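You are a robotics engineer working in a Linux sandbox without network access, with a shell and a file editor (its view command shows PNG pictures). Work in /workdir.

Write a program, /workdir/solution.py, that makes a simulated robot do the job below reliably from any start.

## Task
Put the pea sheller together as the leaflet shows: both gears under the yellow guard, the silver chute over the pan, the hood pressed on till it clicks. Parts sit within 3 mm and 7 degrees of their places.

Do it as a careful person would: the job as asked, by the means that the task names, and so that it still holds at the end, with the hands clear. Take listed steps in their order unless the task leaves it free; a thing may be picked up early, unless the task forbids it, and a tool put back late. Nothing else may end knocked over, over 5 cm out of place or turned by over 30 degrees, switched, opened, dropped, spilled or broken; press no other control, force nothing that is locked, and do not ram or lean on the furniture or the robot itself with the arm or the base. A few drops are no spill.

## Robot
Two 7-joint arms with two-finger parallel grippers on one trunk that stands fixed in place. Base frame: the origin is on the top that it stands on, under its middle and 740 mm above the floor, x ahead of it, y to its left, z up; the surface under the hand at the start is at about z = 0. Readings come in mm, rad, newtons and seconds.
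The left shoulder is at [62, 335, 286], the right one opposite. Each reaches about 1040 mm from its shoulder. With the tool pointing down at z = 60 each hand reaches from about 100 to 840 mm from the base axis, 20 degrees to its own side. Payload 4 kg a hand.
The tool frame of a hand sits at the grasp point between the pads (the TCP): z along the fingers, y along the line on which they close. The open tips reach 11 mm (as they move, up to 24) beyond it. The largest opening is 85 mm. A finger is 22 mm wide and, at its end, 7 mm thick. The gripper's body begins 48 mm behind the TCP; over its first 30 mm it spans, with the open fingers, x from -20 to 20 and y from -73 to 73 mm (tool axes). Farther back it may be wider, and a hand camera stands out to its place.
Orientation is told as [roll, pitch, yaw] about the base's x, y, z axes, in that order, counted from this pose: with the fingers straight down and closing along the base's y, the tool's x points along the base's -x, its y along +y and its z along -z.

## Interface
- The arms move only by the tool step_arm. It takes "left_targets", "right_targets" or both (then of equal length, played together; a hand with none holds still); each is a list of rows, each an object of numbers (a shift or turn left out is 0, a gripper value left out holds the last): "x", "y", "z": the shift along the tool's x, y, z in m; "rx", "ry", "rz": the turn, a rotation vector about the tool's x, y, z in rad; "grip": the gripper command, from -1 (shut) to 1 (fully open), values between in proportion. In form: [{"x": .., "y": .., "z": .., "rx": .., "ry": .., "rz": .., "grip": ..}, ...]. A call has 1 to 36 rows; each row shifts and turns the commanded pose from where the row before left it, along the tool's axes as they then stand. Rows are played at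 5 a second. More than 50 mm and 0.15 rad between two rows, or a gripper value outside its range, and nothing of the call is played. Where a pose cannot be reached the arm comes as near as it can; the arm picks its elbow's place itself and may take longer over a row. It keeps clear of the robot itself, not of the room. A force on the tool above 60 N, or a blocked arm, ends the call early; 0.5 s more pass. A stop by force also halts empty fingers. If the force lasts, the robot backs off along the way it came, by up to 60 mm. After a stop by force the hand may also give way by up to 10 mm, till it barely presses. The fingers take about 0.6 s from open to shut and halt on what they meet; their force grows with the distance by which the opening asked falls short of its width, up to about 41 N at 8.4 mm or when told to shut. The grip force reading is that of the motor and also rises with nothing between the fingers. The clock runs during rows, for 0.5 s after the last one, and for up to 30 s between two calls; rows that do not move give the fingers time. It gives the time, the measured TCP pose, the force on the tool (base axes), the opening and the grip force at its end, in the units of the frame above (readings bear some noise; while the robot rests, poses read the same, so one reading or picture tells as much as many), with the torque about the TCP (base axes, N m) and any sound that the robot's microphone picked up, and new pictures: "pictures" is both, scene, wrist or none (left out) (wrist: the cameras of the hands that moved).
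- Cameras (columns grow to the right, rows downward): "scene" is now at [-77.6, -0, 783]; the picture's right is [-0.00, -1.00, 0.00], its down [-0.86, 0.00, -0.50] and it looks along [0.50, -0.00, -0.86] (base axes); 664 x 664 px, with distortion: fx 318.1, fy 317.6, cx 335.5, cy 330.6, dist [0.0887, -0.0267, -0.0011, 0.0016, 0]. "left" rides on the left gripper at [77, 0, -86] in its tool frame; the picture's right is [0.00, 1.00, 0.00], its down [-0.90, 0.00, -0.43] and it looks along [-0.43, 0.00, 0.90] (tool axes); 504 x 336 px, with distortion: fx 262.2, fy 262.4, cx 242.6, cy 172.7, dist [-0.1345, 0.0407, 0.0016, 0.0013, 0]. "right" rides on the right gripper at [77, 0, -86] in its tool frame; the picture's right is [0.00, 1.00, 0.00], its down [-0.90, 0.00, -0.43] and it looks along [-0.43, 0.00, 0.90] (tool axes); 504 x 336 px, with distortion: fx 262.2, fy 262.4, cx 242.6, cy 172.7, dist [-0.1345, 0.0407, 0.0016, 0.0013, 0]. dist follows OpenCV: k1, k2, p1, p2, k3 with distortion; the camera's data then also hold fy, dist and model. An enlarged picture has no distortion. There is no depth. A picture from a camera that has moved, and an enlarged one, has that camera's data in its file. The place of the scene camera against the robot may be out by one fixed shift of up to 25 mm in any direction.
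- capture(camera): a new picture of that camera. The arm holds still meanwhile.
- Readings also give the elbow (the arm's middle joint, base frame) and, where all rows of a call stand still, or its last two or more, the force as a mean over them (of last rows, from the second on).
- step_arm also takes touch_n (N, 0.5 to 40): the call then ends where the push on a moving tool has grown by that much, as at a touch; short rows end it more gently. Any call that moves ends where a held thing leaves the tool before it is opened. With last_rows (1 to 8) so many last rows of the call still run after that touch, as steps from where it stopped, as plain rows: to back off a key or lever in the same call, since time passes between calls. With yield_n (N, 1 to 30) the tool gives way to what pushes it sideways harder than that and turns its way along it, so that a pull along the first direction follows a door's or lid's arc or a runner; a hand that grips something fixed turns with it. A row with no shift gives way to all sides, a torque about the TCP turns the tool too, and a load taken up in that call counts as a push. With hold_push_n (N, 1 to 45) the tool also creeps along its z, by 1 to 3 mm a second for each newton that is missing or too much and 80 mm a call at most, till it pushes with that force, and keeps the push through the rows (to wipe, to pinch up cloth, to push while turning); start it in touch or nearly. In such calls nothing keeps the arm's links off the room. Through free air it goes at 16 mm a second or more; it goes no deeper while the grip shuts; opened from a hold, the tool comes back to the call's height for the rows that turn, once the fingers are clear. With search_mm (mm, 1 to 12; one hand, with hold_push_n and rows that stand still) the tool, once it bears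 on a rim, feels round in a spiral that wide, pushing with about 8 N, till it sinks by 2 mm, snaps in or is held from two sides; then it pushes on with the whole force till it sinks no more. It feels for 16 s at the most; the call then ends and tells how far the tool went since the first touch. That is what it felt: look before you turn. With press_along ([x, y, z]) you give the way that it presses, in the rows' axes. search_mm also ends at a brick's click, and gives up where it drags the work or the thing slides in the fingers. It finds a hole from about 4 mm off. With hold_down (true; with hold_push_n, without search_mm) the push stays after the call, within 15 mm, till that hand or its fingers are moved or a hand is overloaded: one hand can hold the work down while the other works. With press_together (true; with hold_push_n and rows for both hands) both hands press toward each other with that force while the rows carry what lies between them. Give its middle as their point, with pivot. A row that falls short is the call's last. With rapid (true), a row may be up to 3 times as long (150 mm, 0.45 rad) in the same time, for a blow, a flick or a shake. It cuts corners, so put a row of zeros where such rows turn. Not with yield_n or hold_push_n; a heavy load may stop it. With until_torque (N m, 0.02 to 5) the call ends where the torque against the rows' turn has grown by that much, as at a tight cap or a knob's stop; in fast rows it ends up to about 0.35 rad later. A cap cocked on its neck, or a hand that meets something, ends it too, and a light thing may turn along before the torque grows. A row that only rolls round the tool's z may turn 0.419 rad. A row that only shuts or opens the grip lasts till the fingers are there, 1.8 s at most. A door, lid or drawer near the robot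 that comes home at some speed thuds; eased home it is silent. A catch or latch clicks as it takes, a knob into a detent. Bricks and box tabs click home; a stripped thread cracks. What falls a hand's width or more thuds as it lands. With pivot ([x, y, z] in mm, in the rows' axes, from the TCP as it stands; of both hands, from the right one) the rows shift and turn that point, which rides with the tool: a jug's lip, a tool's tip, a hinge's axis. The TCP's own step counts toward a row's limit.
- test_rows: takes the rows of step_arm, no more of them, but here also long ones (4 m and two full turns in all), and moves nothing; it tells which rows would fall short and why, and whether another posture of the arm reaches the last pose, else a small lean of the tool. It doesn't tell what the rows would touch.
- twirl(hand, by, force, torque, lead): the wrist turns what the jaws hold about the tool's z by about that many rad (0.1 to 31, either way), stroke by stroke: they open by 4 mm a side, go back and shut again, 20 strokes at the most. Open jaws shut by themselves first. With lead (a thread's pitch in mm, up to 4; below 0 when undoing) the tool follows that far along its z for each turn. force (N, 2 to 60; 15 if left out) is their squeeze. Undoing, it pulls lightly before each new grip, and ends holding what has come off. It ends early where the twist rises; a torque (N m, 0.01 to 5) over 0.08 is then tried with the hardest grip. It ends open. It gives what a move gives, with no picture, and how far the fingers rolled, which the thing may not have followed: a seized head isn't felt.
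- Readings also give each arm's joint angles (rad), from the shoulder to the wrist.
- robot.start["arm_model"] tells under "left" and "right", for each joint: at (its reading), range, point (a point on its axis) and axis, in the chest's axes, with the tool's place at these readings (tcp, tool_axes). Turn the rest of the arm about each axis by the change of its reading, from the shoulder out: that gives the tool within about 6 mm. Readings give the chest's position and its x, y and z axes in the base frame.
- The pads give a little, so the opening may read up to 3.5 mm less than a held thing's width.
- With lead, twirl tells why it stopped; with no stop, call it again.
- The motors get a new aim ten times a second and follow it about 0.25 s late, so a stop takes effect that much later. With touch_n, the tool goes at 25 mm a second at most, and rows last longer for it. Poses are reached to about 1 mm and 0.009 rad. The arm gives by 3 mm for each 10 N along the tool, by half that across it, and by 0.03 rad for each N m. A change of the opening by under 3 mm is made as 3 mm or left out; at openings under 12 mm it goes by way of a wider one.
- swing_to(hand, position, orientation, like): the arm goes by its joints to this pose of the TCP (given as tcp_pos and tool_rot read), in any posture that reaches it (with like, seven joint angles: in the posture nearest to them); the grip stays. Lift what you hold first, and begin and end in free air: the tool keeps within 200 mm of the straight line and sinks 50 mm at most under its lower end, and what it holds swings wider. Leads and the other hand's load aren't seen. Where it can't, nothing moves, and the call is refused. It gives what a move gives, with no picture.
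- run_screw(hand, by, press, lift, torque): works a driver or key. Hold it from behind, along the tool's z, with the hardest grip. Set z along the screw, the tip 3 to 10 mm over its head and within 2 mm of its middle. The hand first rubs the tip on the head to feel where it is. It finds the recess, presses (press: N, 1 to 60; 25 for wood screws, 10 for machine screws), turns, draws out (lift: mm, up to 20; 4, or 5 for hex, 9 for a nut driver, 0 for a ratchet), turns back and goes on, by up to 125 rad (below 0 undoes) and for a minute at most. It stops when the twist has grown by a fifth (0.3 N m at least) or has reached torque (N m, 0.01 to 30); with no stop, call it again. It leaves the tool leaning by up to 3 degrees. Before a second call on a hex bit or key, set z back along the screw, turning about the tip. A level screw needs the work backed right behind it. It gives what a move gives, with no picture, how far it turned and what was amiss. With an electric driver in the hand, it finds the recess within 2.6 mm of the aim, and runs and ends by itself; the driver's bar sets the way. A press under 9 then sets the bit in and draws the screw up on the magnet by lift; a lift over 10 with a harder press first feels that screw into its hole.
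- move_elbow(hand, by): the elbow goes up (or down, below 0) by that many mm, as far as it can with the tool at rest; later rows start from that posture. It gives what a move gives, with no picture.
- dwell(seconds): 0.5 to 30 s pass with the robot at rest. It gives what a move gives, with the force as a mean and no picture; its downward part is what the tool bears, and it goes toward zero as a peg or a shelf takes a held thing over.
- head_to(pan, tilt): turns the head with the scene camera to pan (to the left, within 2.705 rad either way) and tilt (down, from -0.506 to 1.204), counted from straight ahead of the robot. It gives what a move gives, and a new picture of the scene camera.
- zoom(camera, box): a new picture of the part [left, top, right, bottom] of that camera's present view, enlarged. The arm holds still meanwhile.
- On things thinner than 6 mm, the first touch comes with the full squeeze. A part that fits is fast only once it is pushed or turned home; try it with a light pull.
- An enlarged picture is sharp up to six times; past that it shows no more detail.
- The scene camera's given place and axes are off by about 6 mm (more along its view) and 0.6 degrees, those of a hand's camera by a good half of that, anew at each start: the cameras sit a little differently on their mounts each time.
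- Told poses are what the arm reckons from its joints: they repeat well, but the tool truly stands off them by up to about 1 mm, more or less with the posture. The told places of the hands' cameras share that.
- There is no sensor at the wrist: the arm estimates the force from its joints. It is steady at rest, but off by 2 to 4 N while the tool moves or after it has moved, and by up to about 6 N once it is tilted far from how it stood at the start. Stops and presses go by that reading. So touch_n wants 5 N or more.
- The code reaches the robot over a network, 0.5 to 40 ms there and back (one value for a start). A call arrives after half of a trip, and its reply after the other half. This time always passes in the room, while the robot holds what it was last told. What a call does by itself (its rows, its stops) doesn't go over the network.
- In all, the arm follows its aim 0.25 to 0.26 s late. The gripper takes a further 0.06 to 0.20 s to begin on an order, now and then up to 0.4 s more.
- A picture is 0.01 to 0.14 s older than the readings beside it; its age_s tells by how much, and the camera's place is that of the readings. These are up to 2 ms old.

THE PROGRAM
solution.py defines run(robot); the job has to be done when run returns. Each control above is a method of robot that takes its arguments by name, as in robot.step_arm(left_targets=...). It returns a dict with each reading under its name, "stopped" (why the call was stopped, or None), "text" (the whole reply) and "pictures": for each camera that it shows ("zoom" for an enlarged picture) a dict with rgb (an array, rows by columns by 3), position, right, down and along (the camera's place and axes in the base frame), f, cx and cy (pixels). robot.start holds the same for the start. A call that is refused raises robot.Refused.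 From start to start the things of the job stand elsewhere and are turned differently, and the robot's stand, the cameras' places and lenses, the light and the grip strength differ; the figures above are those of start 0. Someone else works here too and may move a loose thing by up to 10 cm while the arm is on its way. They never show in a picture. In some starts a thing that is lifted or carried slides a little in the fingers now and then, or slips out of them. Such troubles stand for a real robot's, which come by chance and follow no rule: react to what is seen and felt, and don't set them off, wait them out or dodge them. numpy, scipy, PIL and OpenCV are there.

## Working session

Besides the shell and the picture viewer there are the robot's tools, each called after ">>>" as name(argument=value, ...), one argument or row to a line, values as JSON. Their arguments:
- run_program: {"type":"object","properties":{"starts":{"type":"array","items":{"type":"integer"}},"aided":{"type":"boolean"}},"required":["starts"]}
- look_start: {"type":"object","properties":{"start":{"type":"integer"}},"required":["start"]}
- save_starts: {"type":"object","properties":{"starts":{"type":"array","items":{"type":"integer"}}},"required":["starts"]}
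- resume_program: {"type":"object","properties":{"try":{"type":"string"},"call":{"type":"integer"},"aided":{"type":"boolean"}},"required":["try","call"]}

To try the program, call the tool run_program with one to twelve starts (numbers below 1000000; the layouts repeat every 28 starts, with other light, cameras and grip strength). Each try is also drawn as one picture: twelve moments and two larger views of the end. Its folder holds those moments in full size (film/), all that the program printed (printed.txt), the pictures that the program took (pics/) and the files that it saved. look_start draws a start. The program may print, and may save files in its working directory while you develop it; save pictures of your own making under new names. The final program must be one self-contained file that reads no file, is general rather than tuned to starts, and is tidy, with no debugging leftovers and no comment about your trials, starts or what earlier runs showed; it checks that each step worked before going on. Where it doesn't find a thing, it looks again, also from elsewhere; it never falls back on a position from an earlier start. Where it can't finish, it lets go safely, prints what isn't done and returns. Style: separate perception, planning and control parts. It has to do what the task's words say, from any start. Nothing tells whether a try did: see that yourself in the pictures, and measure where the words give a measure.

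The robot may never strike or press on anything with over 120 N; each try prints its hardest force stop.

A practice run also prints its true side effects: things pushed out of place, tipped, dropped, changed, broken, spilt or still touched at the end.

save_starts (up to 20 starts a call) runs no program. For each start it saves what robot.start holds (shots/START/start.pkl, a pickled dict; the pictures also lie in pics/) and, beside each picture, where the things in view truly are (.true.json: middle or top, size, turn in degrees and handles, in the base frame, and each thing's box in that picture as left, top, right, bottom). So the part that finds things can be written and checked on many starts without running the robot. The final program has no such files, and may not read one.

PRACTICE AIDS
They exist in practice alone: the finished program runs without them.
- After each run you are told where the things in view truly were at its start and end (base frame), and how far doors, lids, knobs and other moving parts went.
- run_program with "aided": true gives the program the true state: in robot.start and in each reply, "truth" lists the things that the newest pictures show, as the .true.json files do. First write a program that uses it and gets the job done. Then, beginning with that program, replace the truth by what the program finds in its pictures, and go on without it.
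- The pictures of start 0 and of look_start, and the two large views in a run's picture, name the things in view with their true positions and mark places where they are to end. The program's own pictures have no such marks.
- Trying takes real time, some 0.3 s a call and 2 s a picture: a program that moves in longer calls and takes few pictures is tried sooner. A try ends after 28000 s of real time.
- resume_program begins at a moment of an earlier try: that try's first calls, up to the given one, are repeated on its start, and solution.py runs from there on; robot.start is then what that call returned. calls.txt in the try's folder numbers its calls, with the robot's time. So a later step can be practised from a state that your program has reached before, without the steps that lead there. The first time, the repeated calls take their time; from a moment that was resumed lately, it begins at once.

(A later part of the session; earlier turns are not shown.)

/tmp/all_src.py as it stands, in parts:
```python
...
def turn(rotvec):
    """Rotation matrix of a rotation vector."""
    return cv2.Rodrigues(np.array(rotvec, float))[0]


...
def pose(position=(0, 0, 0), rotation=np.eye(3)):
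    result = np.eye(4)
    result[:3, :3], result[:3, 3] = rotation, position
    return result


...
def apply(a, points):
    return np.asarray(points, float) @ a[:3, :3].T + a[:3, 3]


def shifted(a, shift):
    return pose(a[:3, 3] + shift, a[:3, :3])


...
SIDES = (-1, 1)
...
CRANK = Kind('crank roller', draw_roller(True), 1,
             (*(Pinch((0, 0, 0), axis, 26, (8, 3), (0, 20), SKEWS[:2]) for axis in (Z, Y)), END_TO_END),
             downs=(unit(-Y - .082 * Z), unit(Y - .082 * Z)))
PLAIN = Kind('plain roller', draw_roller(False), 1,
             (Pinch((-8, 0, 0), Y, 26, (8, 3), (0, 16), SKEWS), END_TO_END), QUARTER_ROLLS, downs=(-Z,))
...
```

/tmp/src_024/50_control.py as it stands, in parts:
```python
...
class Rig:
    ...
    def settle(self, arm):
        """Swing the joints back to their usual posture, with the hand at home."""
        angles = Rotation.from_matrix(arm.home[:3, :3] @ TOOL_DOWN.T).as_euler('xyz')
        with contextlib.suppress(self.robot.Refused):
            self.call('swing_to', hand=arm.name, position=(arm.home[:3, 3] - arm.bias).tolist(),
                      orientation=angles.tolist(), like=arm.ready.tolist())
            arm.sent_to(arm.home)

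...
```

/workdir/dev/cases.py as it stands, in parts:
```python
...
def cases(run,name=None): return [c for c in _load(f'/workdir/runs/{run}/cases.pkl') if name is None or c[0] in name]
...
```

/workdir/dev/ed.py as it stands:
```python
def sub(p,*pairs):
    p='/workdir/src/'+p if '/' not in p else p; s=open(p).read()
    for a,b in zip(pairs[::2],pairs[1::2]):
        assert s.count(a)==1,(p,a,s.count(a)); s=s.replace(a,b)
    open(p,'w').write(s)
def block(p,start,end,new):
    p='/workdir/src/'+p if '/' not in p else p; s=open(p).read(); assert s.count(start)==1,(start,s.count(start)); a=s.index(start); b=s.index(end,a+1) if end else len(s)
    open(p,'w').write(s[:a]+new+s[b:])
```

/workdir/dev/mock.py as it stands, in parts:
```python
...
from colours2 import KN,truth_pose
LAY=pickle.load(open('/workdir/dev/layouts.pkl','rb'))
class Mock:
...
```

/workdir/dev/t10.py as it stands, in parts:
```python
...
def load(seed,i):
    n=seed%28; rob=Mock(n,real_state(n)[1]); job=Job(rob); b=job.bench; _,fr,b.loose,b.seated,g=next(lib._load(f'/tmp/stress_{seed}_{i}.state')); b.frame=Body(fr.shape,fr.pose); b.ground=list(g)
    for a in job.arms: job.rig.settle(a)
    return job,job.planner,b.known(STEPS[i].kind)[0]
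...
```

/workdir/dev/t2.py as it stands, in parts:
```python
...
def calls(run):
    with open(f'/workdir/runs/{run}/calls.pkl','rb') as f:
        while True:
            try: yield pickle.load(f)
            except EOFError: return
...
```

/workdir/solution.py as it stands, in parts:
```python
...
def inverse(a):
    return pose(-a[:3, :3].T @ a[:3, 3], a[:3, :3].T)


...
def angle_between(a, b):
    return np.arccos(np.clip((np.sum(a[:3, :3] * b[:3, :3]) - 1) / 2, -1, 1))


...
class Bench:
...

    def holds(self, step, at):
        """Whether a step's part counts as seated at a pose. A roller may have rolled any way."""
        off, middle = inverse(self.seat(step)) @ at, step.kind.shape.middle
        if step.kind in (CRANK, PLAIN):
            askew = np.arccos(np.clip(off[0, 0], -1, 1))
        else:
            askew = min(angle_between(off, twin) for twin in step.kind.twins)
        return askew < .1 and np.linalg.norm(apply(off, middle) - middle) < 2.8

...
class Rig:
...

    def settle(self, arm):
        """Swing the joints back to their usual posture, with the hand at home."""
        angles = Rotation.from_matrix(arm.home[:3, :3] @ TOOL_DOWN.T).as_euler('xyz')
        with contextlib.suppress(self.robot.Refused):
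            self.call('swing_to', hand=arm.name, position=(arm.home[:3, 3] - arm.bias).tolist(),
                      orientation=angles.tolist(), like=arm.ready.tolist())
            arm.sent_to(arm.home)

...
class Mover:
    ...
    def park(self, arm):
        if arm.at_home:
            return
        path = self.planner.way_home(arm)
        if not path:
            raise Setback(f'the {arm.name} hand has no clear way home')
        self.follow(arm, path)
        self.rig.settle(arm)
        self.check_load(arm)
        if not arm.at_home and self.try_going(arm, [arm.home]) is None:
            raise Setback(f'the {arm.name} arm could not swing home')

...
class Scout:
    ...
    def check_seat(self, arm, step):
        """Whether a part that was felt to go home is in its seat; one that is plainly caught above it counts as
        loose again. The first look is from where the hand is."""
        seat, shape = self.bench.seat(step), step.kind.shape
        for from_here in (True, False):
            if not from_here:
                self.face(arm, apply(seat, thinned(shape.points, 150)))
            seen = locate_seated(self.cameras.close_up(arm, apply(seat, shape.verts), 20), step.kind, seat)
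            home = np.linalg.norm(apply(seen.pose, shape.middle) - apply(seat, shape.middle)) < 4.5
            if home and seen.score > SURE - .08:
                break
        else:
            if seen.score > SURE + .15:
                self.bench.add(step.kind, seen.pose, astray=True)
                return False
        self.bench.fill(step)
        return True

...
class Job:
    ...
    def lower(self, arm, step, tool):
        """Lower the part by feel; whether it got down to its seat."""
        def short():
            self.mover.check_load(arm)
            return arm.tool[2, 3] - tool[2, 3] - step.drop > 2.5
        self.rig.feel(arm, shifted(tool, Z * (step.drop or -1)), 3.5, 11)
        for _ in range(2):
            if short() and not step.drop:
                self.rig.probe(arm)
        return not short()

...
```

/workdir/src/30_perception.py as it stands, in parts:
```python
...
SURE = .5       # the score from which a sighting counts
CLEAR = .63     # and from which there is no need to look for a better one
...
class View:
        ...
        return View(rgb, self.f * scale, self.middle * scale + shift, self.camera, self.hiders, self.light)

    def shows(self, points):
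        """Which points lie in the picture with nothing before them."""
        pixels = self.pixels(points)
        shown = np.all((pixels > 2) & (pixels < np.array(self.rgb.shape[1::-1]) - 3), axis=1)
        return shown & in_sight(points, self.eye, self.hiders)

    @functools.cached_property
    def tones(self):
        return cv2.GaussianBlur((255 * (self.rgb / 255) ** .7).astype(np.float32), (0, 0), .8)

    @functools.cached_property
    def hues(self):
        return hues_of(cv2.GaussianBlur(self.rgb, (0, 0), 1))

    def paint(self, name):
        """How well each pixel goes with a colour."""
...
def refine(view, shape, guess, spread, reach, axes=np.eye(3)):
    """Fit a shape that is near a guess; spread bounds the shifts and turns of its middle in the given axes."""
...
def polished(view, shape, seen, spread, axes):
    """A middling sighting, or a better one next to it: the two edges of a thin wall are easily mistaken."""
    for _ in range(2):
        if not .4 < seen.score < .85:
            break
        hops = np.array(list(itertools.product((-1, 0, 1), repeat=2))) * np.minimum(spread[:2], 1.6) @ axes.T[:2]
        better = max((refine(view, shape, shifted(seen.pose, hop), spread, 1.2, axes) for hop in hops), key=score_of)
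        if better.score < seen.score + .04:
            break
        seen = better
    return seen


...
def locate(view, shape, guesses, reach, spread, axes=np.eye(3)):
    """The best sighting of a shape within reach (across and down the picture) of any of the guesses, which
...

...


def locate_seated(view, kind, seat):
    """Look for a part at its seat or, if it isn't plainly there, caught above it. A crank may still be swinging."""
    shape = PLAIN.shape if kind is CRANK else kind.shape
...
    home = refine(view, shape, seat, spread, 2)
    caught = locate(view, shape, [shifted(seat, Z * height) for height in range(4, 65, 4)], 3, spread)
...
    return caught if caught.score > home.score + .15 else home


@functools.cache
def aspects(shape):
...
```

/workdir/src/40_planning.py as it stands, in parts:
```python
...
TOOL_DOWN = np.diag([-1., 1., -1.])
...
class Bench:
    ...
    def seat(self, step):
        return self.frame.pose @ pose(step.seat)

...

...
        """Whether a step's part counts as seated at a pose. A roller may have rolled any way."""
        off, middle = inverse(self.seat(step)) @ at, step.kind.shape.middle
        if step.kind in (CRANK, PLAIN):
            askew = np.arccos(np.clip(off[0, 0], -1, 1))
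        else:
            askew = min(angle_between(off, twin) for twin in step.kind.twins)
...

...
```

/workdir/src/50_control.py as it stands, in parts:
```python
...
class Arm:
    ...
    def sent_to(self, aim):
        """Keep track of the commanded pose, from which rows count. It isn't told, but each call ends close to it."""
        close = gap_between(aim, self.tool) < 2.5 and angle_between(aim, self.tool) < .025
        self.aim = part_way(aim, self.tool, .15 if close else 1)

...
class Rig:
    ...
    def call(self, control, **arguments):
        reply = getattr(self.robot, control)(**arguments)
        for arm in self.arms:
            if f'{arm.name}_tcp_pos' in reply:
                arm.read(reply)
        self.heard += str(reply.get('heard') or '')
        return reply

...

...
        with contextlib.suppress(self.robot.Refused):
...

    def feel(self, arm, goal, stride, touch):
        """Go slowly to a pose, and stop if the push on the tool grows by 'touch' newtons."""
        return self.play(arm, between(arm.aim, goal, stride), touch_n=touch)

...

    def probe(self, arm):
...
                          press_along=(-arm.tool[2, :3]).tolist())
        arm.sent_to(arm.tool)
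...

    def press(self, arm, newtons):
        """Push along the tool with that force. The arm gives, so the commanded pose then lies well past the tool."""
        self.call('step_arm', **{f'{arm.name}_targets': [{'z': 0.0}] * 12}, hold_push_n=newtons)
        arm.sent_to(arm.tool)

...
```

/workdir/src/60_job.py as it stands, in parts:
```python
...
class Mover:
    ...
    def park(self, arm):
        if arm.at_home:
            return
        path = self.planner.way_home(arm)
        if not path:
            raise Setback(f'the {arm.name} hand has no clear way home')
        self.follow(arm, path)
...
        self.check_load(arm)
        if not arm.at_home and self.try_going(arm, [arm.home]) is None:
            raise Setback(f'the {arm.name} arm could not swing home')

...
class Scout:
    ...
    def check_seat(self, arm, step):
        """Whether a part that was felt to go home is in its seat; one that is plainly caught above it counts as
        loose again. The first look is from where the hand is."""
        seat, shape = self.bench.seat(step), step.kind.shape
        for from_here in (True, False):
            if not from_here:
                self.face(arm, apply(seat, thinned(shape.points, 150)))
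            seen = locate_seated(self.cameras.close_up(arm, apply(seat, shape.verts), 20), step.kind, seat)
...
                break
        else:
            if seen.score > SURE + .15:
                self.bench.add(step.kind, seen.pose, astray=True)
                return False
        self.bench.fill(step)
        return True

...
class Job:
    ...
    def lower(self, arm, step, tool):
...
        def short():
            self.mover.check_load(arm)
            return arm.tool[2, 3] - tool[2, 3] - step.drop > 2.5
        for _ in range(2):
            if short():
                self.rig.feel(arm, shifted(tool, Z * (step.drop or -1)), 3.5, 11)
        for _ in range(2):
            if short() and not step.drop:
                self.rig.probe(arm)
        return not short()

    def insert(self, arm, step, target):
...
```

```bash
cd /workdir && grep -n "^SURE\|^CLEAR" src/*.py && grep -n "holds(" src/*.py && python - <<'E'
import sys; sys.path.insert(0,'/workdir/dev')
from ed import *
block('30_perception.py','def locate_seated(view, kind, seat):','@functools.cache\ndef aspects','''def cocked_poses(shape, seat):
    """Poses of a part that has one side down in its seat and the other caught above it."""
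    return [shifted(seat @ pose(shape.middle, turn(axis * angle)) @ pose(-shape.middle), Z * abs(angle) * length / 2)
            for axis, length in zip((Y, X), shape.hi - shape.lo) for angle in np.outer(SIDES, (.08, .16, .24)).flat]


def locate_seated(view, kind, seat):
    """Look for a part at its seat or, if it isn't plainly there, caught above it. A crank may still be swinging."""
    shape = PLAIN.shape if kind is CRANK else kind.shape
    spread = np.array([1, 1, 1, .02, .02, .02])
    home = refine(view, shape, seat, spread, 2)
    caught = locate(view, shape, [shifted(seat, Z * height) for height in range(4, 65, 4)], 3, spread)
    if home.score < CLEAR and shape is not PLAIN.shape:
        caught = max(caught, locate(view, shape, cocked_poses(shape, seat), 3, 2 * spread), key=score_of)
    return caught if caught.score > home.score + .15 else home


''')
sub('40_planning.py','''    def holds(self, step, at):
        """Whether a step's part counts as seated at a pose. A roller may have rolled any way."""''','''    def holds(self, step, at, slack=2.8):
        """Whether a step's part counts as seated at a pose. A roller may have rolled any way."""''',
 'np.linalg.norm(apply(off, middle) - middle) < 2.8','np.linalg.norm(apply(off, middle) - middle) < slack')
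sub('60_job.py','''            home = np.linalg.norm(apply(seen.pose, shape.middle) - apply(seat, shape.middle)) < 4.5
            if home and seen.score > SURE - .08:''','''            if self.bench.holds(step, seen.pose, 4.5) and seen.score > SURE - .08:''',
'''        """Lower the part by feel; whether it got down to its seat."""''','''        """Lower the part by feel; whether it got down to its seat. One that only grazed a chamfer goes on at the
        second try."""''',
'''        self.rig.feel(arm, shifted(tool, Z * (step.drop or -1)), 3.5, 11)
        for _ in range(2):
            if short() and not step.drop:''','''        for _ in range(2):
            if short():
                self.rig.feel(arm, shifted(tool, Z * (step.drop or -1)), 3.5, 11)
        for _ in range(2):
            if short() and not step.drop:''',
'self.rig.settle(arm)','self.rig.swing(arm, arm.home, arm.ready)')
block('50_control.py','    def settle(self, arm):','    def feel(self','''    def swing(self, arm, tool, joints):
        """Go by the joints to a pose, in the posture nearest to these joint angles."""
        angles = Rotation.from_matrix(tool[:3, :3] @ TOOL_DOWN.T).as_euler('xyz')
        with contextlib.suppress(self.robot.Refused):
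            self.call('swing_to', hand=arm.name, position=(tool[:3, 3] - arm.bias).tolist(),
                      orientation=angles.tolist(), like=joints.tolist())
            arm.sent_to(tool)

''')
block('50_control.py','    def probe(self, arm):','    def press(self','''    def probe(self, arm):
        """With a part caught on a rim, feel round in a spiral until it sinks. A spiral that runs out leaves the
        commanded pose off the tool, so the arm is then told to be where it is."""
        reply = self.call('step_arm', **{f'{arm.name}_targets': [{'z': 0.0}] * 5}, hold_push_n=12, search_mm=4,
                          press_along=(-arm.tool[2, :3]).tolist())
        arm.sent_to(arm.tool)
        if not reply['stopped']:
            self.swing(arm, arm.tool, arm.joints)

''')
E
sed -i "s/note(Rig, 'settle', lambda j, arm: f'{arm.name} {arm.joints}', lambda j, r, arm: f'{arm.joints}')/note(Rig, 'swing', lambda j, arm, *a: f'{arm.name} {arm.joints}', lambda j, r, arm, *a: f'{arm.joints}')/" dev/debug.py
grep -n "settle" src/*.py dev/debug.py dev/mock.py | head; diff -r /tmp/src_024 src | head -120; grep -h -A1 "it sank" runs/024_start21*/log.txt | head -3 | cut -c1-200; grep -h -B1 "it sank" runs/024_start21*/log.txt | head -3 | cut -c1-200
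```

```text
src/30_perception.py:7:SURE = .5       # the score from which a sighting counts
src/30_perception.py:8:CLEAR = .63     # and from which there is no need to look for a better one
src/40_planning.py:170:    def holds(self, step, at):
src/60_job.py:331:            filled = [step for step in steps if self.bench.holds(step, seen.pose)]
src/60_job.py:340:        if home.shown < .25 or (home.score > SURE and self.bench.holds(step, home.pose)):
src/60_job.py:343:        if seen.score > SURE + .1 and not self.bench.holds(step, seen.pose):
diff -r /tmp/src_024/30_perception.py src/30_perception.py
507a508,513
> def cocked_poses(shape, seat):
>     """Poses of a part that has one side down in its seat and the other caught above it."""
>     return [shifted(seat @ pose(shape.middle, turn(axis * angle)) @ pose(-shape.middle), Z * abs(angle) * length / 2)
>             for axis, length in zip((Y, X), shape.hi - shape.lo) for angle in np.outer(SIDES, (.08, .16, .24)).flat]
> 
> 
511c517
<     spread = (1, 1, 1, .02, .02, .02)
---
>     spread = np.array([1, 1, 1, .02, .02, .02])
513a520,521
>     if home.score < CLEAR and shape is not PLAIN.shape:
>         caught = max(caught, locate(view, shape, cocked_poses(shape, seat), 3, 2 * spread), key=score_of)
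diff -r /tmp/src_024/40_planning.py src/40_planning.py
170c170
<     def holds(self, step, at):
---
>     def holds(self, step, at, slack=2.8):
177c177
<         return askew < .1 and np.linalg.norm(apply(off, middle) - middle) < 2.8
---
>         return askew < .1 and np.linalg.norm(apply(off, middle) - middle) < slack
diff -r /tmp/src_024/50_control.py src/50_control.py
127,129c127,129
<     def settle(self, arm):
<         """Swing the joints back to their usual posture, with the hand at home."""
<         angles = Rotation.from_matrix(arm.home[:3, :3] @ TOOL_DOWN.T).as_euler('xyz')
---
>     def swing(self, arm, tool, joints):
>         """Go by the joints to a pose, in the posture nearest to these joint angles."""
>         angles = Rotation.from_matrix(tool[:3, :3] @ TOOL_DOWN.T).as_euler('xyz')
131,133c131,133
<             self.call('swing_to', hand=arm.name, position=(arm.home[:3, 3] - arm.bias).tolist(),
<                       orientation=angles.tolist(), like=arm.ready.tolist())
<             arm.sent_to(arm.home)
---
>             self.call('swing_to', hand=arm.name, position=(tool[:3, 3] - arm.bias).tolist(),
>                       orientation=angles.tolist(), like=joints.tolist())
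>             arm.sent_to(tool)
147,149c147,150
<         """With a part caught on a rim, feel round in a spiral until it sinks."""
<         self.call('step_arm', **{f'{arm.name}_targets': [{'z': 0.0}] * 5}, hold_push_n=12, search_mm=4,
<                   press_along=(-arm.tool[2, :3]).tolist())
---
>         """With a part caught on a rim, feel round in a spiral until it sinks. A spiral that runs out leaves the
>         commanded pose off the tool, so the arm is then told to be where it is."""
>         reply = self.call('step_arm', **{f'{arm.name}_targets': [{'z': 0.0}] * 5}, hold_push_n=12, search_mm=4,
>                           press_along=(-arm.tool[2, :3]).tolist())
150a152,153
>         if not reply['stopped']:
>             self.swing(arm, arm.tool, arm.joints)
diff -r /tmp/src_024/60_job.py src/60_job.py
61c61
<         self.rig.settle(arm)
---
>         self.rig.swing(arm, arm.home, arm.ready)
294,295c294
<             home = np.linalg.norm(apply(seen.pose, shape.middle) - apply(seat, shape.middle)) < 4.5
<             if home and seen.score > SURE - .08:
---
>             if self.bench.holds(step, seen.pose, 4.5) and seen.score > SURE - .08:
475c474,475
<         """Lower the part by feel; whether it got down to its seat."""
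---
>         """Lower the part by feel; whether it got down to its seat. One that only grazed a chamfer goes on at the
>         second try."""
479c479,481
<         self.rig.feel(arm, shifted(tool, Z * (step.drop or -1)), 3.5, 11)
---
>         for _ in range(2):
>             if short():
>                 self.rig.feel(arm, shifted(tool, Z * (step.drop or -1)), 3.5, 11)
 563.3 #349    STOP stopped in row 5 (left hand): it sank and bears again, or is held from two sides; the commanded pose is now the measured one [('left_force', [-1.8, -1.5, 1.8])]
 563.3 #349    EXTRA {'the left tool went since the first touch': [1.7, -0.7, -6.4], 'stopped in row 5 (left hand)': 'it sank and bears again, or is held from two sides; the commanded pose is now the 
 563.3 #349    probe at [490.45 -29.72 181.9 ]
 560.2 #348    feel True off [0.32 0.29 5.5 ] F [-2.5  0.6 10.5]
 563.3 #349    STOP stopped in row 5 (left hand): it sank and bears again, or is held from two sides; the commanded pose is now the measured one [('left_force', [-1.8, -1.5, 1.8])]
 563.3 #349    EXTRA {'the left tool went since the first touch': [1.7, -0.7, -6.4], 'stopped in row 5 (left hand)': 'it sank and bears again, or is held from two sides; the commanded pose is now the 
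```

```bash
cd /workdir && python - <<'E'
import sys; sys.path.insert(0,'/workdir/dev')
from ed import *
sub('60_job.py','''        for _ in range(2):
            if short():
                self.rig.feel(arm, shifted(tool, Z * (step.drop or -1)), 3.5, 11)
''','''        bottom = shifted(tool, Z * (step.drop or -1))
        if not self.rig.feel(arm, bottom, 3.5, 11) and short():
            self.rig.feel(arm, bottom, 3.5, 11)
''')
E
cd dev && cat > t40.py <<'E'
from cases import *
import sys
n_all=0; worst={}
for d in sorted(sum([glob.glob(f'/workdir/runs/{p}_*/cases.pkl') for p in sys.argv[1:]],[])):
    run=d.split('/')[-2]
    for c in cases(run,['locate_seated']):
        name,n,a,r,t=c; n_all+=1; kind=a[1]
        s=locate_seated(*a) if r.score<CLEAR else r
        off=inverse(a[2])@s.pose; m=kind.shape.middle
        askew=np.arccos(np.clip(off[0,0],-1,1)) if kind in (CRANK,PLAIN) else min(angle_between(off,w) for w in kind.twins)
        gap=np.linalg.norm(apply(off,m)-m)
        if askew>=.1 or gap>=4.5 or s.score<=SURE-.08: print(run,n,kind.name,round(r.score,2),round(s.score,2),round(gap,1),round(askew,2),flush=True)
        else: worst[kind.name]=np.maximum(worst.get(kind.name,0),(gap,askew))
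print(n_all,worst)
E
(timeout 500 python t40.py 019 020 021 > /tmp/a.txt 2>&1 &) ; timeout 500 python t40.py 022 023 024 > /tmp/b.txt 2>&1; sleep 8; cat /tmp/a.txt /tmp/b.txt; cd ..; sh dev/build.sh debug "('024_start222',9)"; tail -3 solution.py
```

```text
019_start90 312 gear guard 0.02 0.02 0.7 0.02
019_start99 306 gear guard 0.1 0.1 0.7 0.03
438 {'pea pan': array([1.23, 0.02]), 'bronze bearing': array([1.2 , 0.01]), 'crank roller': array([4.03, 0.02]), 'nylon bearing': array([1.81, 0.01]), 'plain roller': array([1.46, 0.01]), 'pressure block': array([1.27, 0.02]), 'hull chute': array([2.11, 0.06]), 'feed chute': array([1.91, 0.06]), 'gear guard': array([1.54, 0.05]), 'hood': array([1.47, 0.02])}
024_start222 273 hull chute 0.5 0.92 6.3 0.17
412 {'pea pan': array([1.09, 0.02]), 'bronze bearing': array([1.21, 0.01]), 'crank roller': array([1.7 , 0.02]), 'nylon bearing': array([1.73, 0.02]), 'plain roller': array([1.36, 0.02]), 'pressure block': array([1.33, 0.02]), 'hull chute': array([2.1 , 0.06]), 'feed chute': array([1.79, 0.06]), 'gear guard': array([1.81, 0.05]), 'hood': array([2.91, 0.07])}
2953 solution.py
    except Exception:
        spy.say(traceback.format_exc()); builtins.print(traceback.format_exc()[-400:])
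    spy.say('END cpu', round(time.process_time()))
```

>>> resume_program(
  try="024_start222",
  call=272,
)

```text
start 222: the program ran to its end; ended at 504 s after 105 calls; force stops 0; side effects: none; picture: runs/027_start222/film.png
truly, at the start (base frame, mm): pea pan middle [354.0, -206.0, 17.0], turned 0.0 degrees; bronze bearing middle [536.0, -199.0, 7.0], turned -134.0 degrees; bronze bearing middle [319.0, 8.0, 7.0], turned 75.0 degrees; nylon bearing middle [337.0, 206.0, 13.0], turned 43.0 degrees; nylon bearing middle [282.0, 69.0, 13.0], turned 81.0 degrees; pressure block middle [190.0, -43.0, 10.0], turned -17.0 degrees; pressure block middle [540.0, 78.0, 10.0], turned 91.0 degrees; crank roller middle [859.0, -128.0, 11.0], turned -7.0 degrees; plain roller middle [778.0, 113.0, 13.0], turned -103.0 degrees; feed chute middle [168.0, 203.0, 23.0], turned -63.0 degrees; hull chute middle [206.0, -296.0, 18.0], turned 125.0 degrees; gear guard middle [274.0, -110.0, 38.0], turned -159.0 degrees; roller hood middle [660.0, -170.0, 16.0], turned 74.0 degrees
truly, at the end (base frame, mm): pea pan middle [490.0, -97.0, 35.0], turned 0.0 degrees; bronze bearing middle [444.0, -30.0, 93.0], turned 180.0 degrees; bronze bearing middle [536.0, -30.0, 93.0], turned 0.0 degrees; nylon bearing middle [444.0, -30.0, 113.0], turned 0.0 degrees; nylon bearing middle [536.0, -30.0, 113.0], turned 0.0 degrees; pressure block middle [444.0, -30.0, 137.0], turned 0.0 degrees; pressure block middle [536.0, -30.0, 137.0], turned -179.0 degrees; crank roller middle [506.0, -30.0, 74.0], turned 0.0 degrees; plain roller middle [483.0, -30.0, 126.0], turned 0.0 degrees; feed chute middle [168.0, 203.0, 23.0], turned -63.0 degrees; hull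 chute middle [489.0, 25.0, 110.0], turned 1.0 degrees; gear guard middle [274.0, -110.0, 38.0], turned -159.0 degrees; roller hood middle [660.0, -170.0, 16.0], turned 74.0 degrees; roller rest middle [746.0, 35.0, 14.0], turned -31.0 degrees; leaflet middle [781.0, 321.0, 133.0], turned -2.0 degrees
f.robot, control)(**arguments)
  File "solution.py", line 2827, in call
    try: r = getattr(s.r, name)(**kw)
             ~~~~~~~~~~~~~~~~~~^^^^^^
           ~~~~~~~~~~~~^^
Refused: row 1 steps farther than a row can; nothing moved
```

```bash
cd /workdir && cut -c1-230 runs/027_start222/log.txt | tail -70
```

```text
 485.6 #345    test: left hand would fall short: row 4, 5, 6, 7, 8, 9, 10, 11, 12 (row 4: joint 4 at its end (1 is at the shoulder); short by 47.0 mm and 0.192 rad; no cle
 485.6 #346    test: left hand would fall short: row 4, 5, 6, 7, 8, 9, 10, 11, 12 (row 4: joint 4 at its end (1 is at the shoulder); short by 47.0 mm and 0.192 rad; no cle
 485.6 #348    test: left hand would fall short: row 3, 4 (row 3: joint 4, 6 at its end (1 is at the shoulder); short by 61.0 mm and 0.122 rad; no clear posture reaches th
 485.6 #349    test: left hand would fall short: row 3, 4 (row 3: joint 4, 6 at its end (1 is at the shoulder); short by 62.0 mm and 0.122 rad; no clear posture reaches th
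 485.6 #350    test: left hand would fall short: row 3, 4 (row 3: joint 4, 6 at its end (1 is at the shoulder); short by 68.0 mm and 0.192 rad; no clear posture reaches th
 485.6 #351    test: left hand would fall short: row 3, 4 (row 3: joint 4, 6 at its end (1 is at the shoulder); short by 61.0 mm and 0.122 rad; no clear posture reaches th
 485.6 #352    test: left hand would fall short: row 3, 4, 5 (row 3: joint 4, 6 at its end (1 is at the shoulder); short by 123.0 mm and 0.192 rad; no clear posture reache
 485.6 #353    test: left hand would fall short: row 3, 4, 5 (row 3: joint 4, 6 at its end (1 is at the shoulder); short by 124.0 mm and 0.192 rad; no clear posture reache
 485.6 #354    test: left hand would fall short: row 2, 3, 4, 5 (row 2: joint 4 at its end (1 is at the shoulder); short by 45.0 mm and 0.105 rad; no clear posture reaches
 485.6 #355    test: left hand would fall short: row 3, 4, 5 (row 3: joint 4, 6 at its end (1 is at the shoulder); short by 123.0 mm and 0.192 rad; no clear posture reache
 485.6 #356    test: left hand would fall short: row 1, 2 (row 1: joint 4 at its end (1 is at the shoulder); short by 9.0 mm and 0.052 rad; no clear posture reaches the la
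 485.6 #357    test: left hand would fall short: row 1 (row 1: joint 4 at its end (1 is at the shoulder); short by 9.0 mm and 0.052 rad; another posture of the arm reaches
 485.6 #358    way_out True [ 0.65  0.59  0.04  1.4  -0.03  1.16  0.97]
 503.8 #360    REFUSED step_arm row 1 steps farther than a row can; nothing moved
 503.8 #360 Traceback (most recent call last):
  File "solution.py", line 2950, in run
    try: _run(spy)
         ~~~~^^^^^
  File "solution.py", line 2767, in run
    job.fit(step)
    ~~~~~~~^^^^^^
  File "solution.py", line 2947, in <lambda>
    Job.fit = lambda j, step: fit(j, step) if STEPS.index(step) >= index else None
                              ~~~^^^^^^^^^
  File "solution.py", line 2898, in g
    r = f(self, *a, **k)
  File "solution.py", line 2750, in fit
    self.persist(12, self.attempt, step)
    ~~~~~~~~~~~~^^^^^^^^^^^^^^^^^^^^^^^^
  File "solution.py", line 2735, in persist
    if action(*arguments):
       ~~~~~~^^^^^^^^^^^^
  File "solution.py", line 2710, in attempt
    if undone and not (self.place(undone[0]) and len(undone) == 1):
                       ~~~~~~~~~~^^^^^^^^^^^
  File "solution.py", line 2676, in place
    transfer = self.next_move(step)
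  File "solution.py", line 2560, in next_move
    transfer = self.approach(plan, things)
  File "solution.py", line 2547, in approach
    self.mover.clear_way_for(arm)
    ~~~~~~~~~~~~~~~~~~~~~~~~^^^^^
  File "solution.py", line 2239, in clear_way_for
    self.park(other)
    ~~~~~~~~~^^^^^^^
  File "solution.py", line 2230, in park
    self.follow(arm, path)
    ~~~~~~~~~~~^^^^^^^^^^^
  File "solution.py", line 2198, in follow
    arrived = self.rig.travel(arm, path, stride)
  File "solution.py", line 2898, in g
    r = f(self, *a, **k)
  File "solution.py", line 2064, in travel
    unhindered = self.play(arm, poses or waypoints[-1:])
  File "solution.py", line 2045, in play
    stopped = self.call('step_arm', **{f'{arm.name}_targets': self.rows(arm.aim, batch)}, **options)['stopped']
              ~~~~~~~~~^^^^^^^^^^^^^^^^^^^^^^^^^^^^^^^^^^^^^^^^^^^^^^^^^^^^^^^^^^^^^^^^^^^^^^^^^^^^^
  File "solution.py", line 2019, in call
    reply = getattr(self.robot, control)(**arguments)
  File "solution.py", line 2827, in call
    try: r = getattr(s.r, name)(**kw)
             ~~~~~~~~~~~~~~~~~~^^^^^^
           ~~~~~~~~~~~~^^
Refused: row 1 steps farther than a row can; nothing moved

 503.8 #360 END cpu 11
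```

```bash
cd /workdir && cut -c1-250 runs/027_start222/log.txt | head -14; python - <<'E'
import pickle,numpy as np
f=open('runs/027_start222/calls.pkl','rb')
while True:
    try: n,name,kw,r=pickle.load(f)
    except EOFError: break
    if n>=358 or n<=257:
        print(n,name,{k:(v if not isinstance(v,list) else len(v)) for k,v in kw.items()})
        if name=='step_arm':
            print(np.round([[row.get(k,0)*(1000 if len(k)==1 else 1) for k in ('x','y','z','rx','ry','rz')] for row in kw['left_targets']],2).tolist())
        print(r['text'][:900])
E
grep -n "def way_home" -A62 src/40_planning.py
```

```text
 485.6 #256 fit ==== 9 hull chute
 485.6 #257    test: left hand would fall short: row 2, 3, 4, 5, 6, 7, 8, 9, 10 (row 2: joint 4 at its end (1 is at the shoulder); short by 72.0 mm and 0.384 rad; another 
 485.6 #258    test: left hand would fall short: row 2, 3, 4, 5, 6, 7, 8, 9, 10 (row 2: joint 4 at its end (1 is at the shoulder); short by 72.0 mm and 0.384 rad; another 
 485.6 #259    test: left hand would fall short: row 2, 3, 4, 5, 6, 7, 8, 9, 10 (row 2: joint 4 at its end (1 is at the shoulder); short by 98.0 mm and 0.506 rad; another 
 485.6 #260    test: left hand would fall short: row 2, 3, 4, 5, 6, 7, 8, 9, 10 (row 2: joint 4 at its end (1 is at the shoulder); short by 98.0 mm and 0.506 rad; another 
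 485.6 #261    test: left hand would fall short: row 2, 3, 4, 5, 6, 7, 8, 9, 10, 11, 12, 13, 14 (row 2: joint 4 at its end (1 is at the shoulder); short by 122.0 mm and 0.
 485.6 #262    test: left hand would fall short: row 2, 3, 4, 5, 6, 7, 8, 9, 10, 11, 12, 13, 14 (row 2: joint 4 at its end (1 is at the shoulder); short by 122.0 mm and 0.
 485.6 #263    test: left hand would fall short: row 2, 3, 4, 5, 6, 7, 8, 9, 10, 11, 12, 13, 14 (row 2: joint 4 at its end (1 is at the shoulder); short by 152.0 mm and 0.
 485.6 #264    test: left hand would fall short: row 2, 3, 4, 5, 6, 7, 8, 9, 10, 11, 12, 13, 14 (row 2: joint 4 at its end (1 is at the shoulder); short by 152.0 mm and 0.
 485.6 #265    test: left hand would fall short: row 2, 3, 4, 5, 6, 7, 8, 9, 10 (row 2: joint 4 at its end (1 is at the shoulder); short by 72.0 mm and 0.401 rad; another 
 485.6 #266    test: left hand would fall short: row 2, 3, 4, 5, 6, 7, 8, 9 (row 2: joint 4 at its end (1 is at the shoulder); short by 72.0 mm and 0.401 rad; another post
 485.6 #267    test: left hand would fall short: row 4, 5, 6, 7, 8, 9, 10, 11 (row 4: joint 4 at its end (1 is at the shoulder); short by 146.0 mm and 0.559 rad; another p
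 485.6 #268    test: left hand would fall short: row 4, 5, 6, 7, 8, 9, 10 (row 4: joint 4 at its end (1 is at the shoulder); short by 146.0 mm and 0.559 rad; another postu
 485.6 #269    test: left hand would fall short: row 2, 3, 4, 5, 6, 7, 8, 9, 10 (row 2: joint 4 at its end (1 is at the shoulder); short by 72.0 mm and 0.384 rad; no clear
256 step_arm {'left_targets': 1}
[[0.0, 0.0, 0.0, 0.0, 0.0, 0.0]]
t: 485.6
left_tcp_pos: [479.7, 22.4, 198.1]
left_tool_rot: [0.01, -0.002, 1.567]
left_force: [0.8, -1.1, 0.0]
left_mean force: [0.72, -1.03, -0.03]
left_ft_torque: [0.08, -0.09, -0.11]
left_gripper_width: 64.8
left_grip_force: 0.0
left_joint angles: [0.648, 0.593, 0.037, 1.395, -0.028, 1.164, 0.967]
left_elbow: [250.9, 192.1, 635.0]
right_tcp_pos: [480.9, -286.8, 522.1]
right_tool_rot: [0.291, 0.001, -1.471]
right_force: [0.3, 1.1, 0.9]
right_mean force: [0.3, 1.08, 0.96]
right_ft_torque: [-0.32, 0.03, -0.11]
right_gripper_width: 26.5
right_grip_force: 0.1
right_joint angles: [0.049, 0.101, -0.059, 1.1, 0.007, 1.651, 1.566]
right_elbow: [102.0, -333.3, 705.0]
left joints allow a turn about the tool's z of: [2.793, -4.712]
chest position: [-0.0, 0.1, 285.6]
chest axes: [[1.0, 0.0, 0.0], [0.0, 1.0, 0.0], [0.0, 0.0, 1.0]]
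head pan, tilt: [-0.033, 1.107]
257 test_rows {'left_targets': 12}
left hand would fall short: row 2, 3, 4, 5, 6, 7, 8, 9, 10 (row 2: joint 4 at its end (1 is at the shoulder); short by 72.0 mm and 0.384 rad; another posture of the arm reaches the last pose)
358 test_rows {'left_targets': 2}
every row is in reach
359 step_arm {'left_targets': 36}
[[-0.68, -1.74, -0.19, -0.0, 0.0, -0.01], [-0.66, -1.74, -0.19, -0.0, 0.0, -0.01], [-0.63, -1.75, -0.19, -0.0, 0.0, -0.01], [-0.61, -1.76, -0.19, -0.0, 0.0, -0.01], [-0.59, -1.77, -0.19, -0.0, 0.0, -0.01], [-0.56, -1.78, -0.19, -0.0, 0.0, -0.01], [-0.54, -1.78, -0.19, -0.0, 0.0, -0.01], [-0.52, -1.79, -0.19, -0.0, 0.0, -0.01], [-0.49, -1.8, -0.19, -0.0, 0.0, -0.01], [-0.47, -1.8, -0.19, -0.0, 0.0, -0.01], [-0.45, -1.81, -0.19, -0.0, 0.0, -0.01], [-0.42, -1.82, -0.19, -0.0, 0.0, -0.01], [-0.4, -1.82, -0.19, -0.0, 0.0, -0.01], [-0.37, -1.83, -0.19, -0.0, 0.0, -0.01], [-0.35, -1.83, -0.19, -0.0, 0.0, -0.01], [-0.32, -1.84, -0.19, -0.0, 0.0, -0.01], [-0.3, -1.84, -0.19, -0.0, 0.0, -0.01], [-0.28, -1.84, -0.19, -0.0, 0.0, -0.01], [-0.25, -1.85, -0.19, -0.0, 0.0, -0.01], [-0.23, -1.85, -0.19, -0.0, 0.0, -0.01], [-0.2, -1.85, -0.19, -0.0, 0.0, -0.01], [-0.18, -1.86, -0.19, -0.0, 0.0, -0.01], [-0.15, -1.86, -0.19, -0.0, 0.0, -0.01], [-0.13, -1.86, -0.19, -0.0, 0.0, -0.01], [-0.11, -1.86, -0.19, -0.0, 0.0, -0.01], [-0.08, -1.86, -0.19, -0.0, 0.0, -0.01], [-0.06, -1.86, -0.19, -0.0, 0.0, -0.01], [-0.03, -1.86, -0.19, -0.0, 0.0, -0.01], [-0.01, -1.86, -0.19, -0.0, 0.0, -0.01], [0.02, -1.86, -0.19, -0.0, 0.0, -0.01], [0.04, -1.86, -0.19, -0.0, 0.0, -0.01], [0.07, -1.86, -0.19, -0.0, 0.0, -0.01], [0.09, -1.86, -0.19, -0.0, 0.0, -0.01], [0.12, -1.86, -0.19, -0.0, 0.0, -0.01], [0.14, -1.86, -0.19, -0.0, 0.0, -0.01], [0.16, -1.86, -0.19, -0.0,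 0.0, -0.01]]
t: 503.8
left_tcp_pos: [542.5, 46.7, 204.8]
left_tool_rot: [0.012, -0.002, 2.034]
left_force: [-0.4, -1.1, -0.9]
left_ft_torque: [0.14, -0.08, -0.06]
left_gripper_width: 64.8
left_grip_force: 0.1
left_joint angles: [0.597, 0.675, 0.143, 1.22, -0.103, 1.26, 0.653]
left_elbow: [281.0, 186.2, 613.1]
right_tcp_pos: [481.0, -286.7, 522.1]
right_tool_rot: [0.291, 0.001, -1.471]
right_force: [0.3, 1.1, 1.0]
right_ft_torque: [-0.32, 0.03, -0.12]
right_gripper_width: 26.5
right_grip_force: 0.1
right_joint angles: [0.049, 0.101, -0.059, 1.1, 0.007, 1.651, 1.566]
right_elbow: [102.0, -333.3, 705.0]
left joints allow a turn about the tool's z of: [2.967, -4.189]
chest position: [-0.0, 0.1, 285.6]
chest axes: [[1.0, 0.0, 0.0], [0.0, 1.0, 0.0], [0.0, 0.0, 1.0]]
head pan, tilt: [-0.033, 1.107]
491:    def way_home(self, arm):
492-        """A way to where the joints can swing home that takes no more leeway than it must, or None."""
493-        usual, path = self.leeway, None
494-        for self.leeway in (usual, 12, 30, 70):
495-            path = path or self.route(arm, arm.porch) or self.way_out(arm) or self.way_back(arm)
496-        self.leeway = usual
497-        return path
498-
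499-    @staticmethod
500-    def strain(arm, tool):
501-        """A cost for a pose that rises toward the ends of the arm's reach."""
502-        reach = np.linalg.norm(apply(tool, arm.chain.wrist) - arm.chain.shoulder)
503-        if not 258 < reach < arm.chain.span - 8:
504-            return np.inf
505-        return reach / 1500 + max(0, 310 - reach) / 100 + max(0, reach - arm.chain.span + 50) / 40
506-
507-    def opening_for(self, arm, thing, grasp):
508-        """How wide to open for a grasp, or None if there is no room for it."""
509-        obstacles = self.obstacles(arm, thing)
510-        tool, width = thing.pose @ grasp.closing, grasp.pinch.width
511-        if not self.can_hold(arm, tool, obstacles):
512-            return None
513-        obstacles.append(arm.foot)
514-        askew = angle_between(grasp.closing, grasp.held)
515-        if self.hand_clearance(tool, width, obstacles) < 1.5:
516-            return None
517-        if askew > .05:
518-            squared = apply(tool @ inverse(grasp.held), feelers(thing.shape, 150))
519-            if min(body.clearance(squared) for body in obstacles) < 2:
520-                return None
521-        for spare, margin in ((22, 2.5), (14, 2.5), (8, 1.5)):
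522-            opening = min(85, width + spare + 40 * askew)
523-            ways = (tool, backed(tool, 25), backed(tool, 55), shifted(tool, 30 * Z), shifted(tool, 70 * Z))
524-            if (self.hand_clearance(tool, opening, [thing]) > 1.5
525-                    and all(self.hand_clearance(at, opening, obstacles) > margin for at in ways)):
526-                return opening
527-        return None
528-
529-    def picks(self, things):
530-        """All grasps of these things that are within reach, with their costs."""
531-        for thing in things:
532-            thing.pose = thing.kind.down_of(thing.pose)[1]
533-            for grasp, arm in itertools.product(grasps_of(thing.kind, underside(thing)), self.arms):
534-                tool = thing.pose @ grasp.closing
535-                cost = grasp.cost + self.strain(arm, tool) + .08 * abs(spin_between(arm.tool, tool))
536-                if cost < np.inf:
537-                    at_hand = gap_between(arm.tool, backed(tool, LOOK_BACK)) < 30
538-                    yield cost - .4 * at_hand, arm, thing, grasp
539-
540-    def seat_poses(self, step):
541-        return [self.bench.seat(step) @ way for way in step.turns]
542-
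543-    def can_seat(self, arm, step, target, held, width, margin=1.9):
544-        """Whether the hand has room to set a part at its seat and to let go of it."""
545-        tool = shifted(target @ held, Z * step.drop)
546-        obstacles = [self.bench.frame, *self.bench.seated]
547-        return (self.strain(arm, tool) < np.inf
548-                and all(self.hand_clearance(shifted(tool, Z * up), width + spare, obstacles) > margin
549-                        for up, spare in ((0, 0), (0, 8), (12, 8), (30, 8))))
550-
551-    def lift(self, tool, load, obstacles):
552-        """Shifts that raise a load clear: straight up or, from under an overhang, sideways first; or None."""
553-        def clearance(shift):
```

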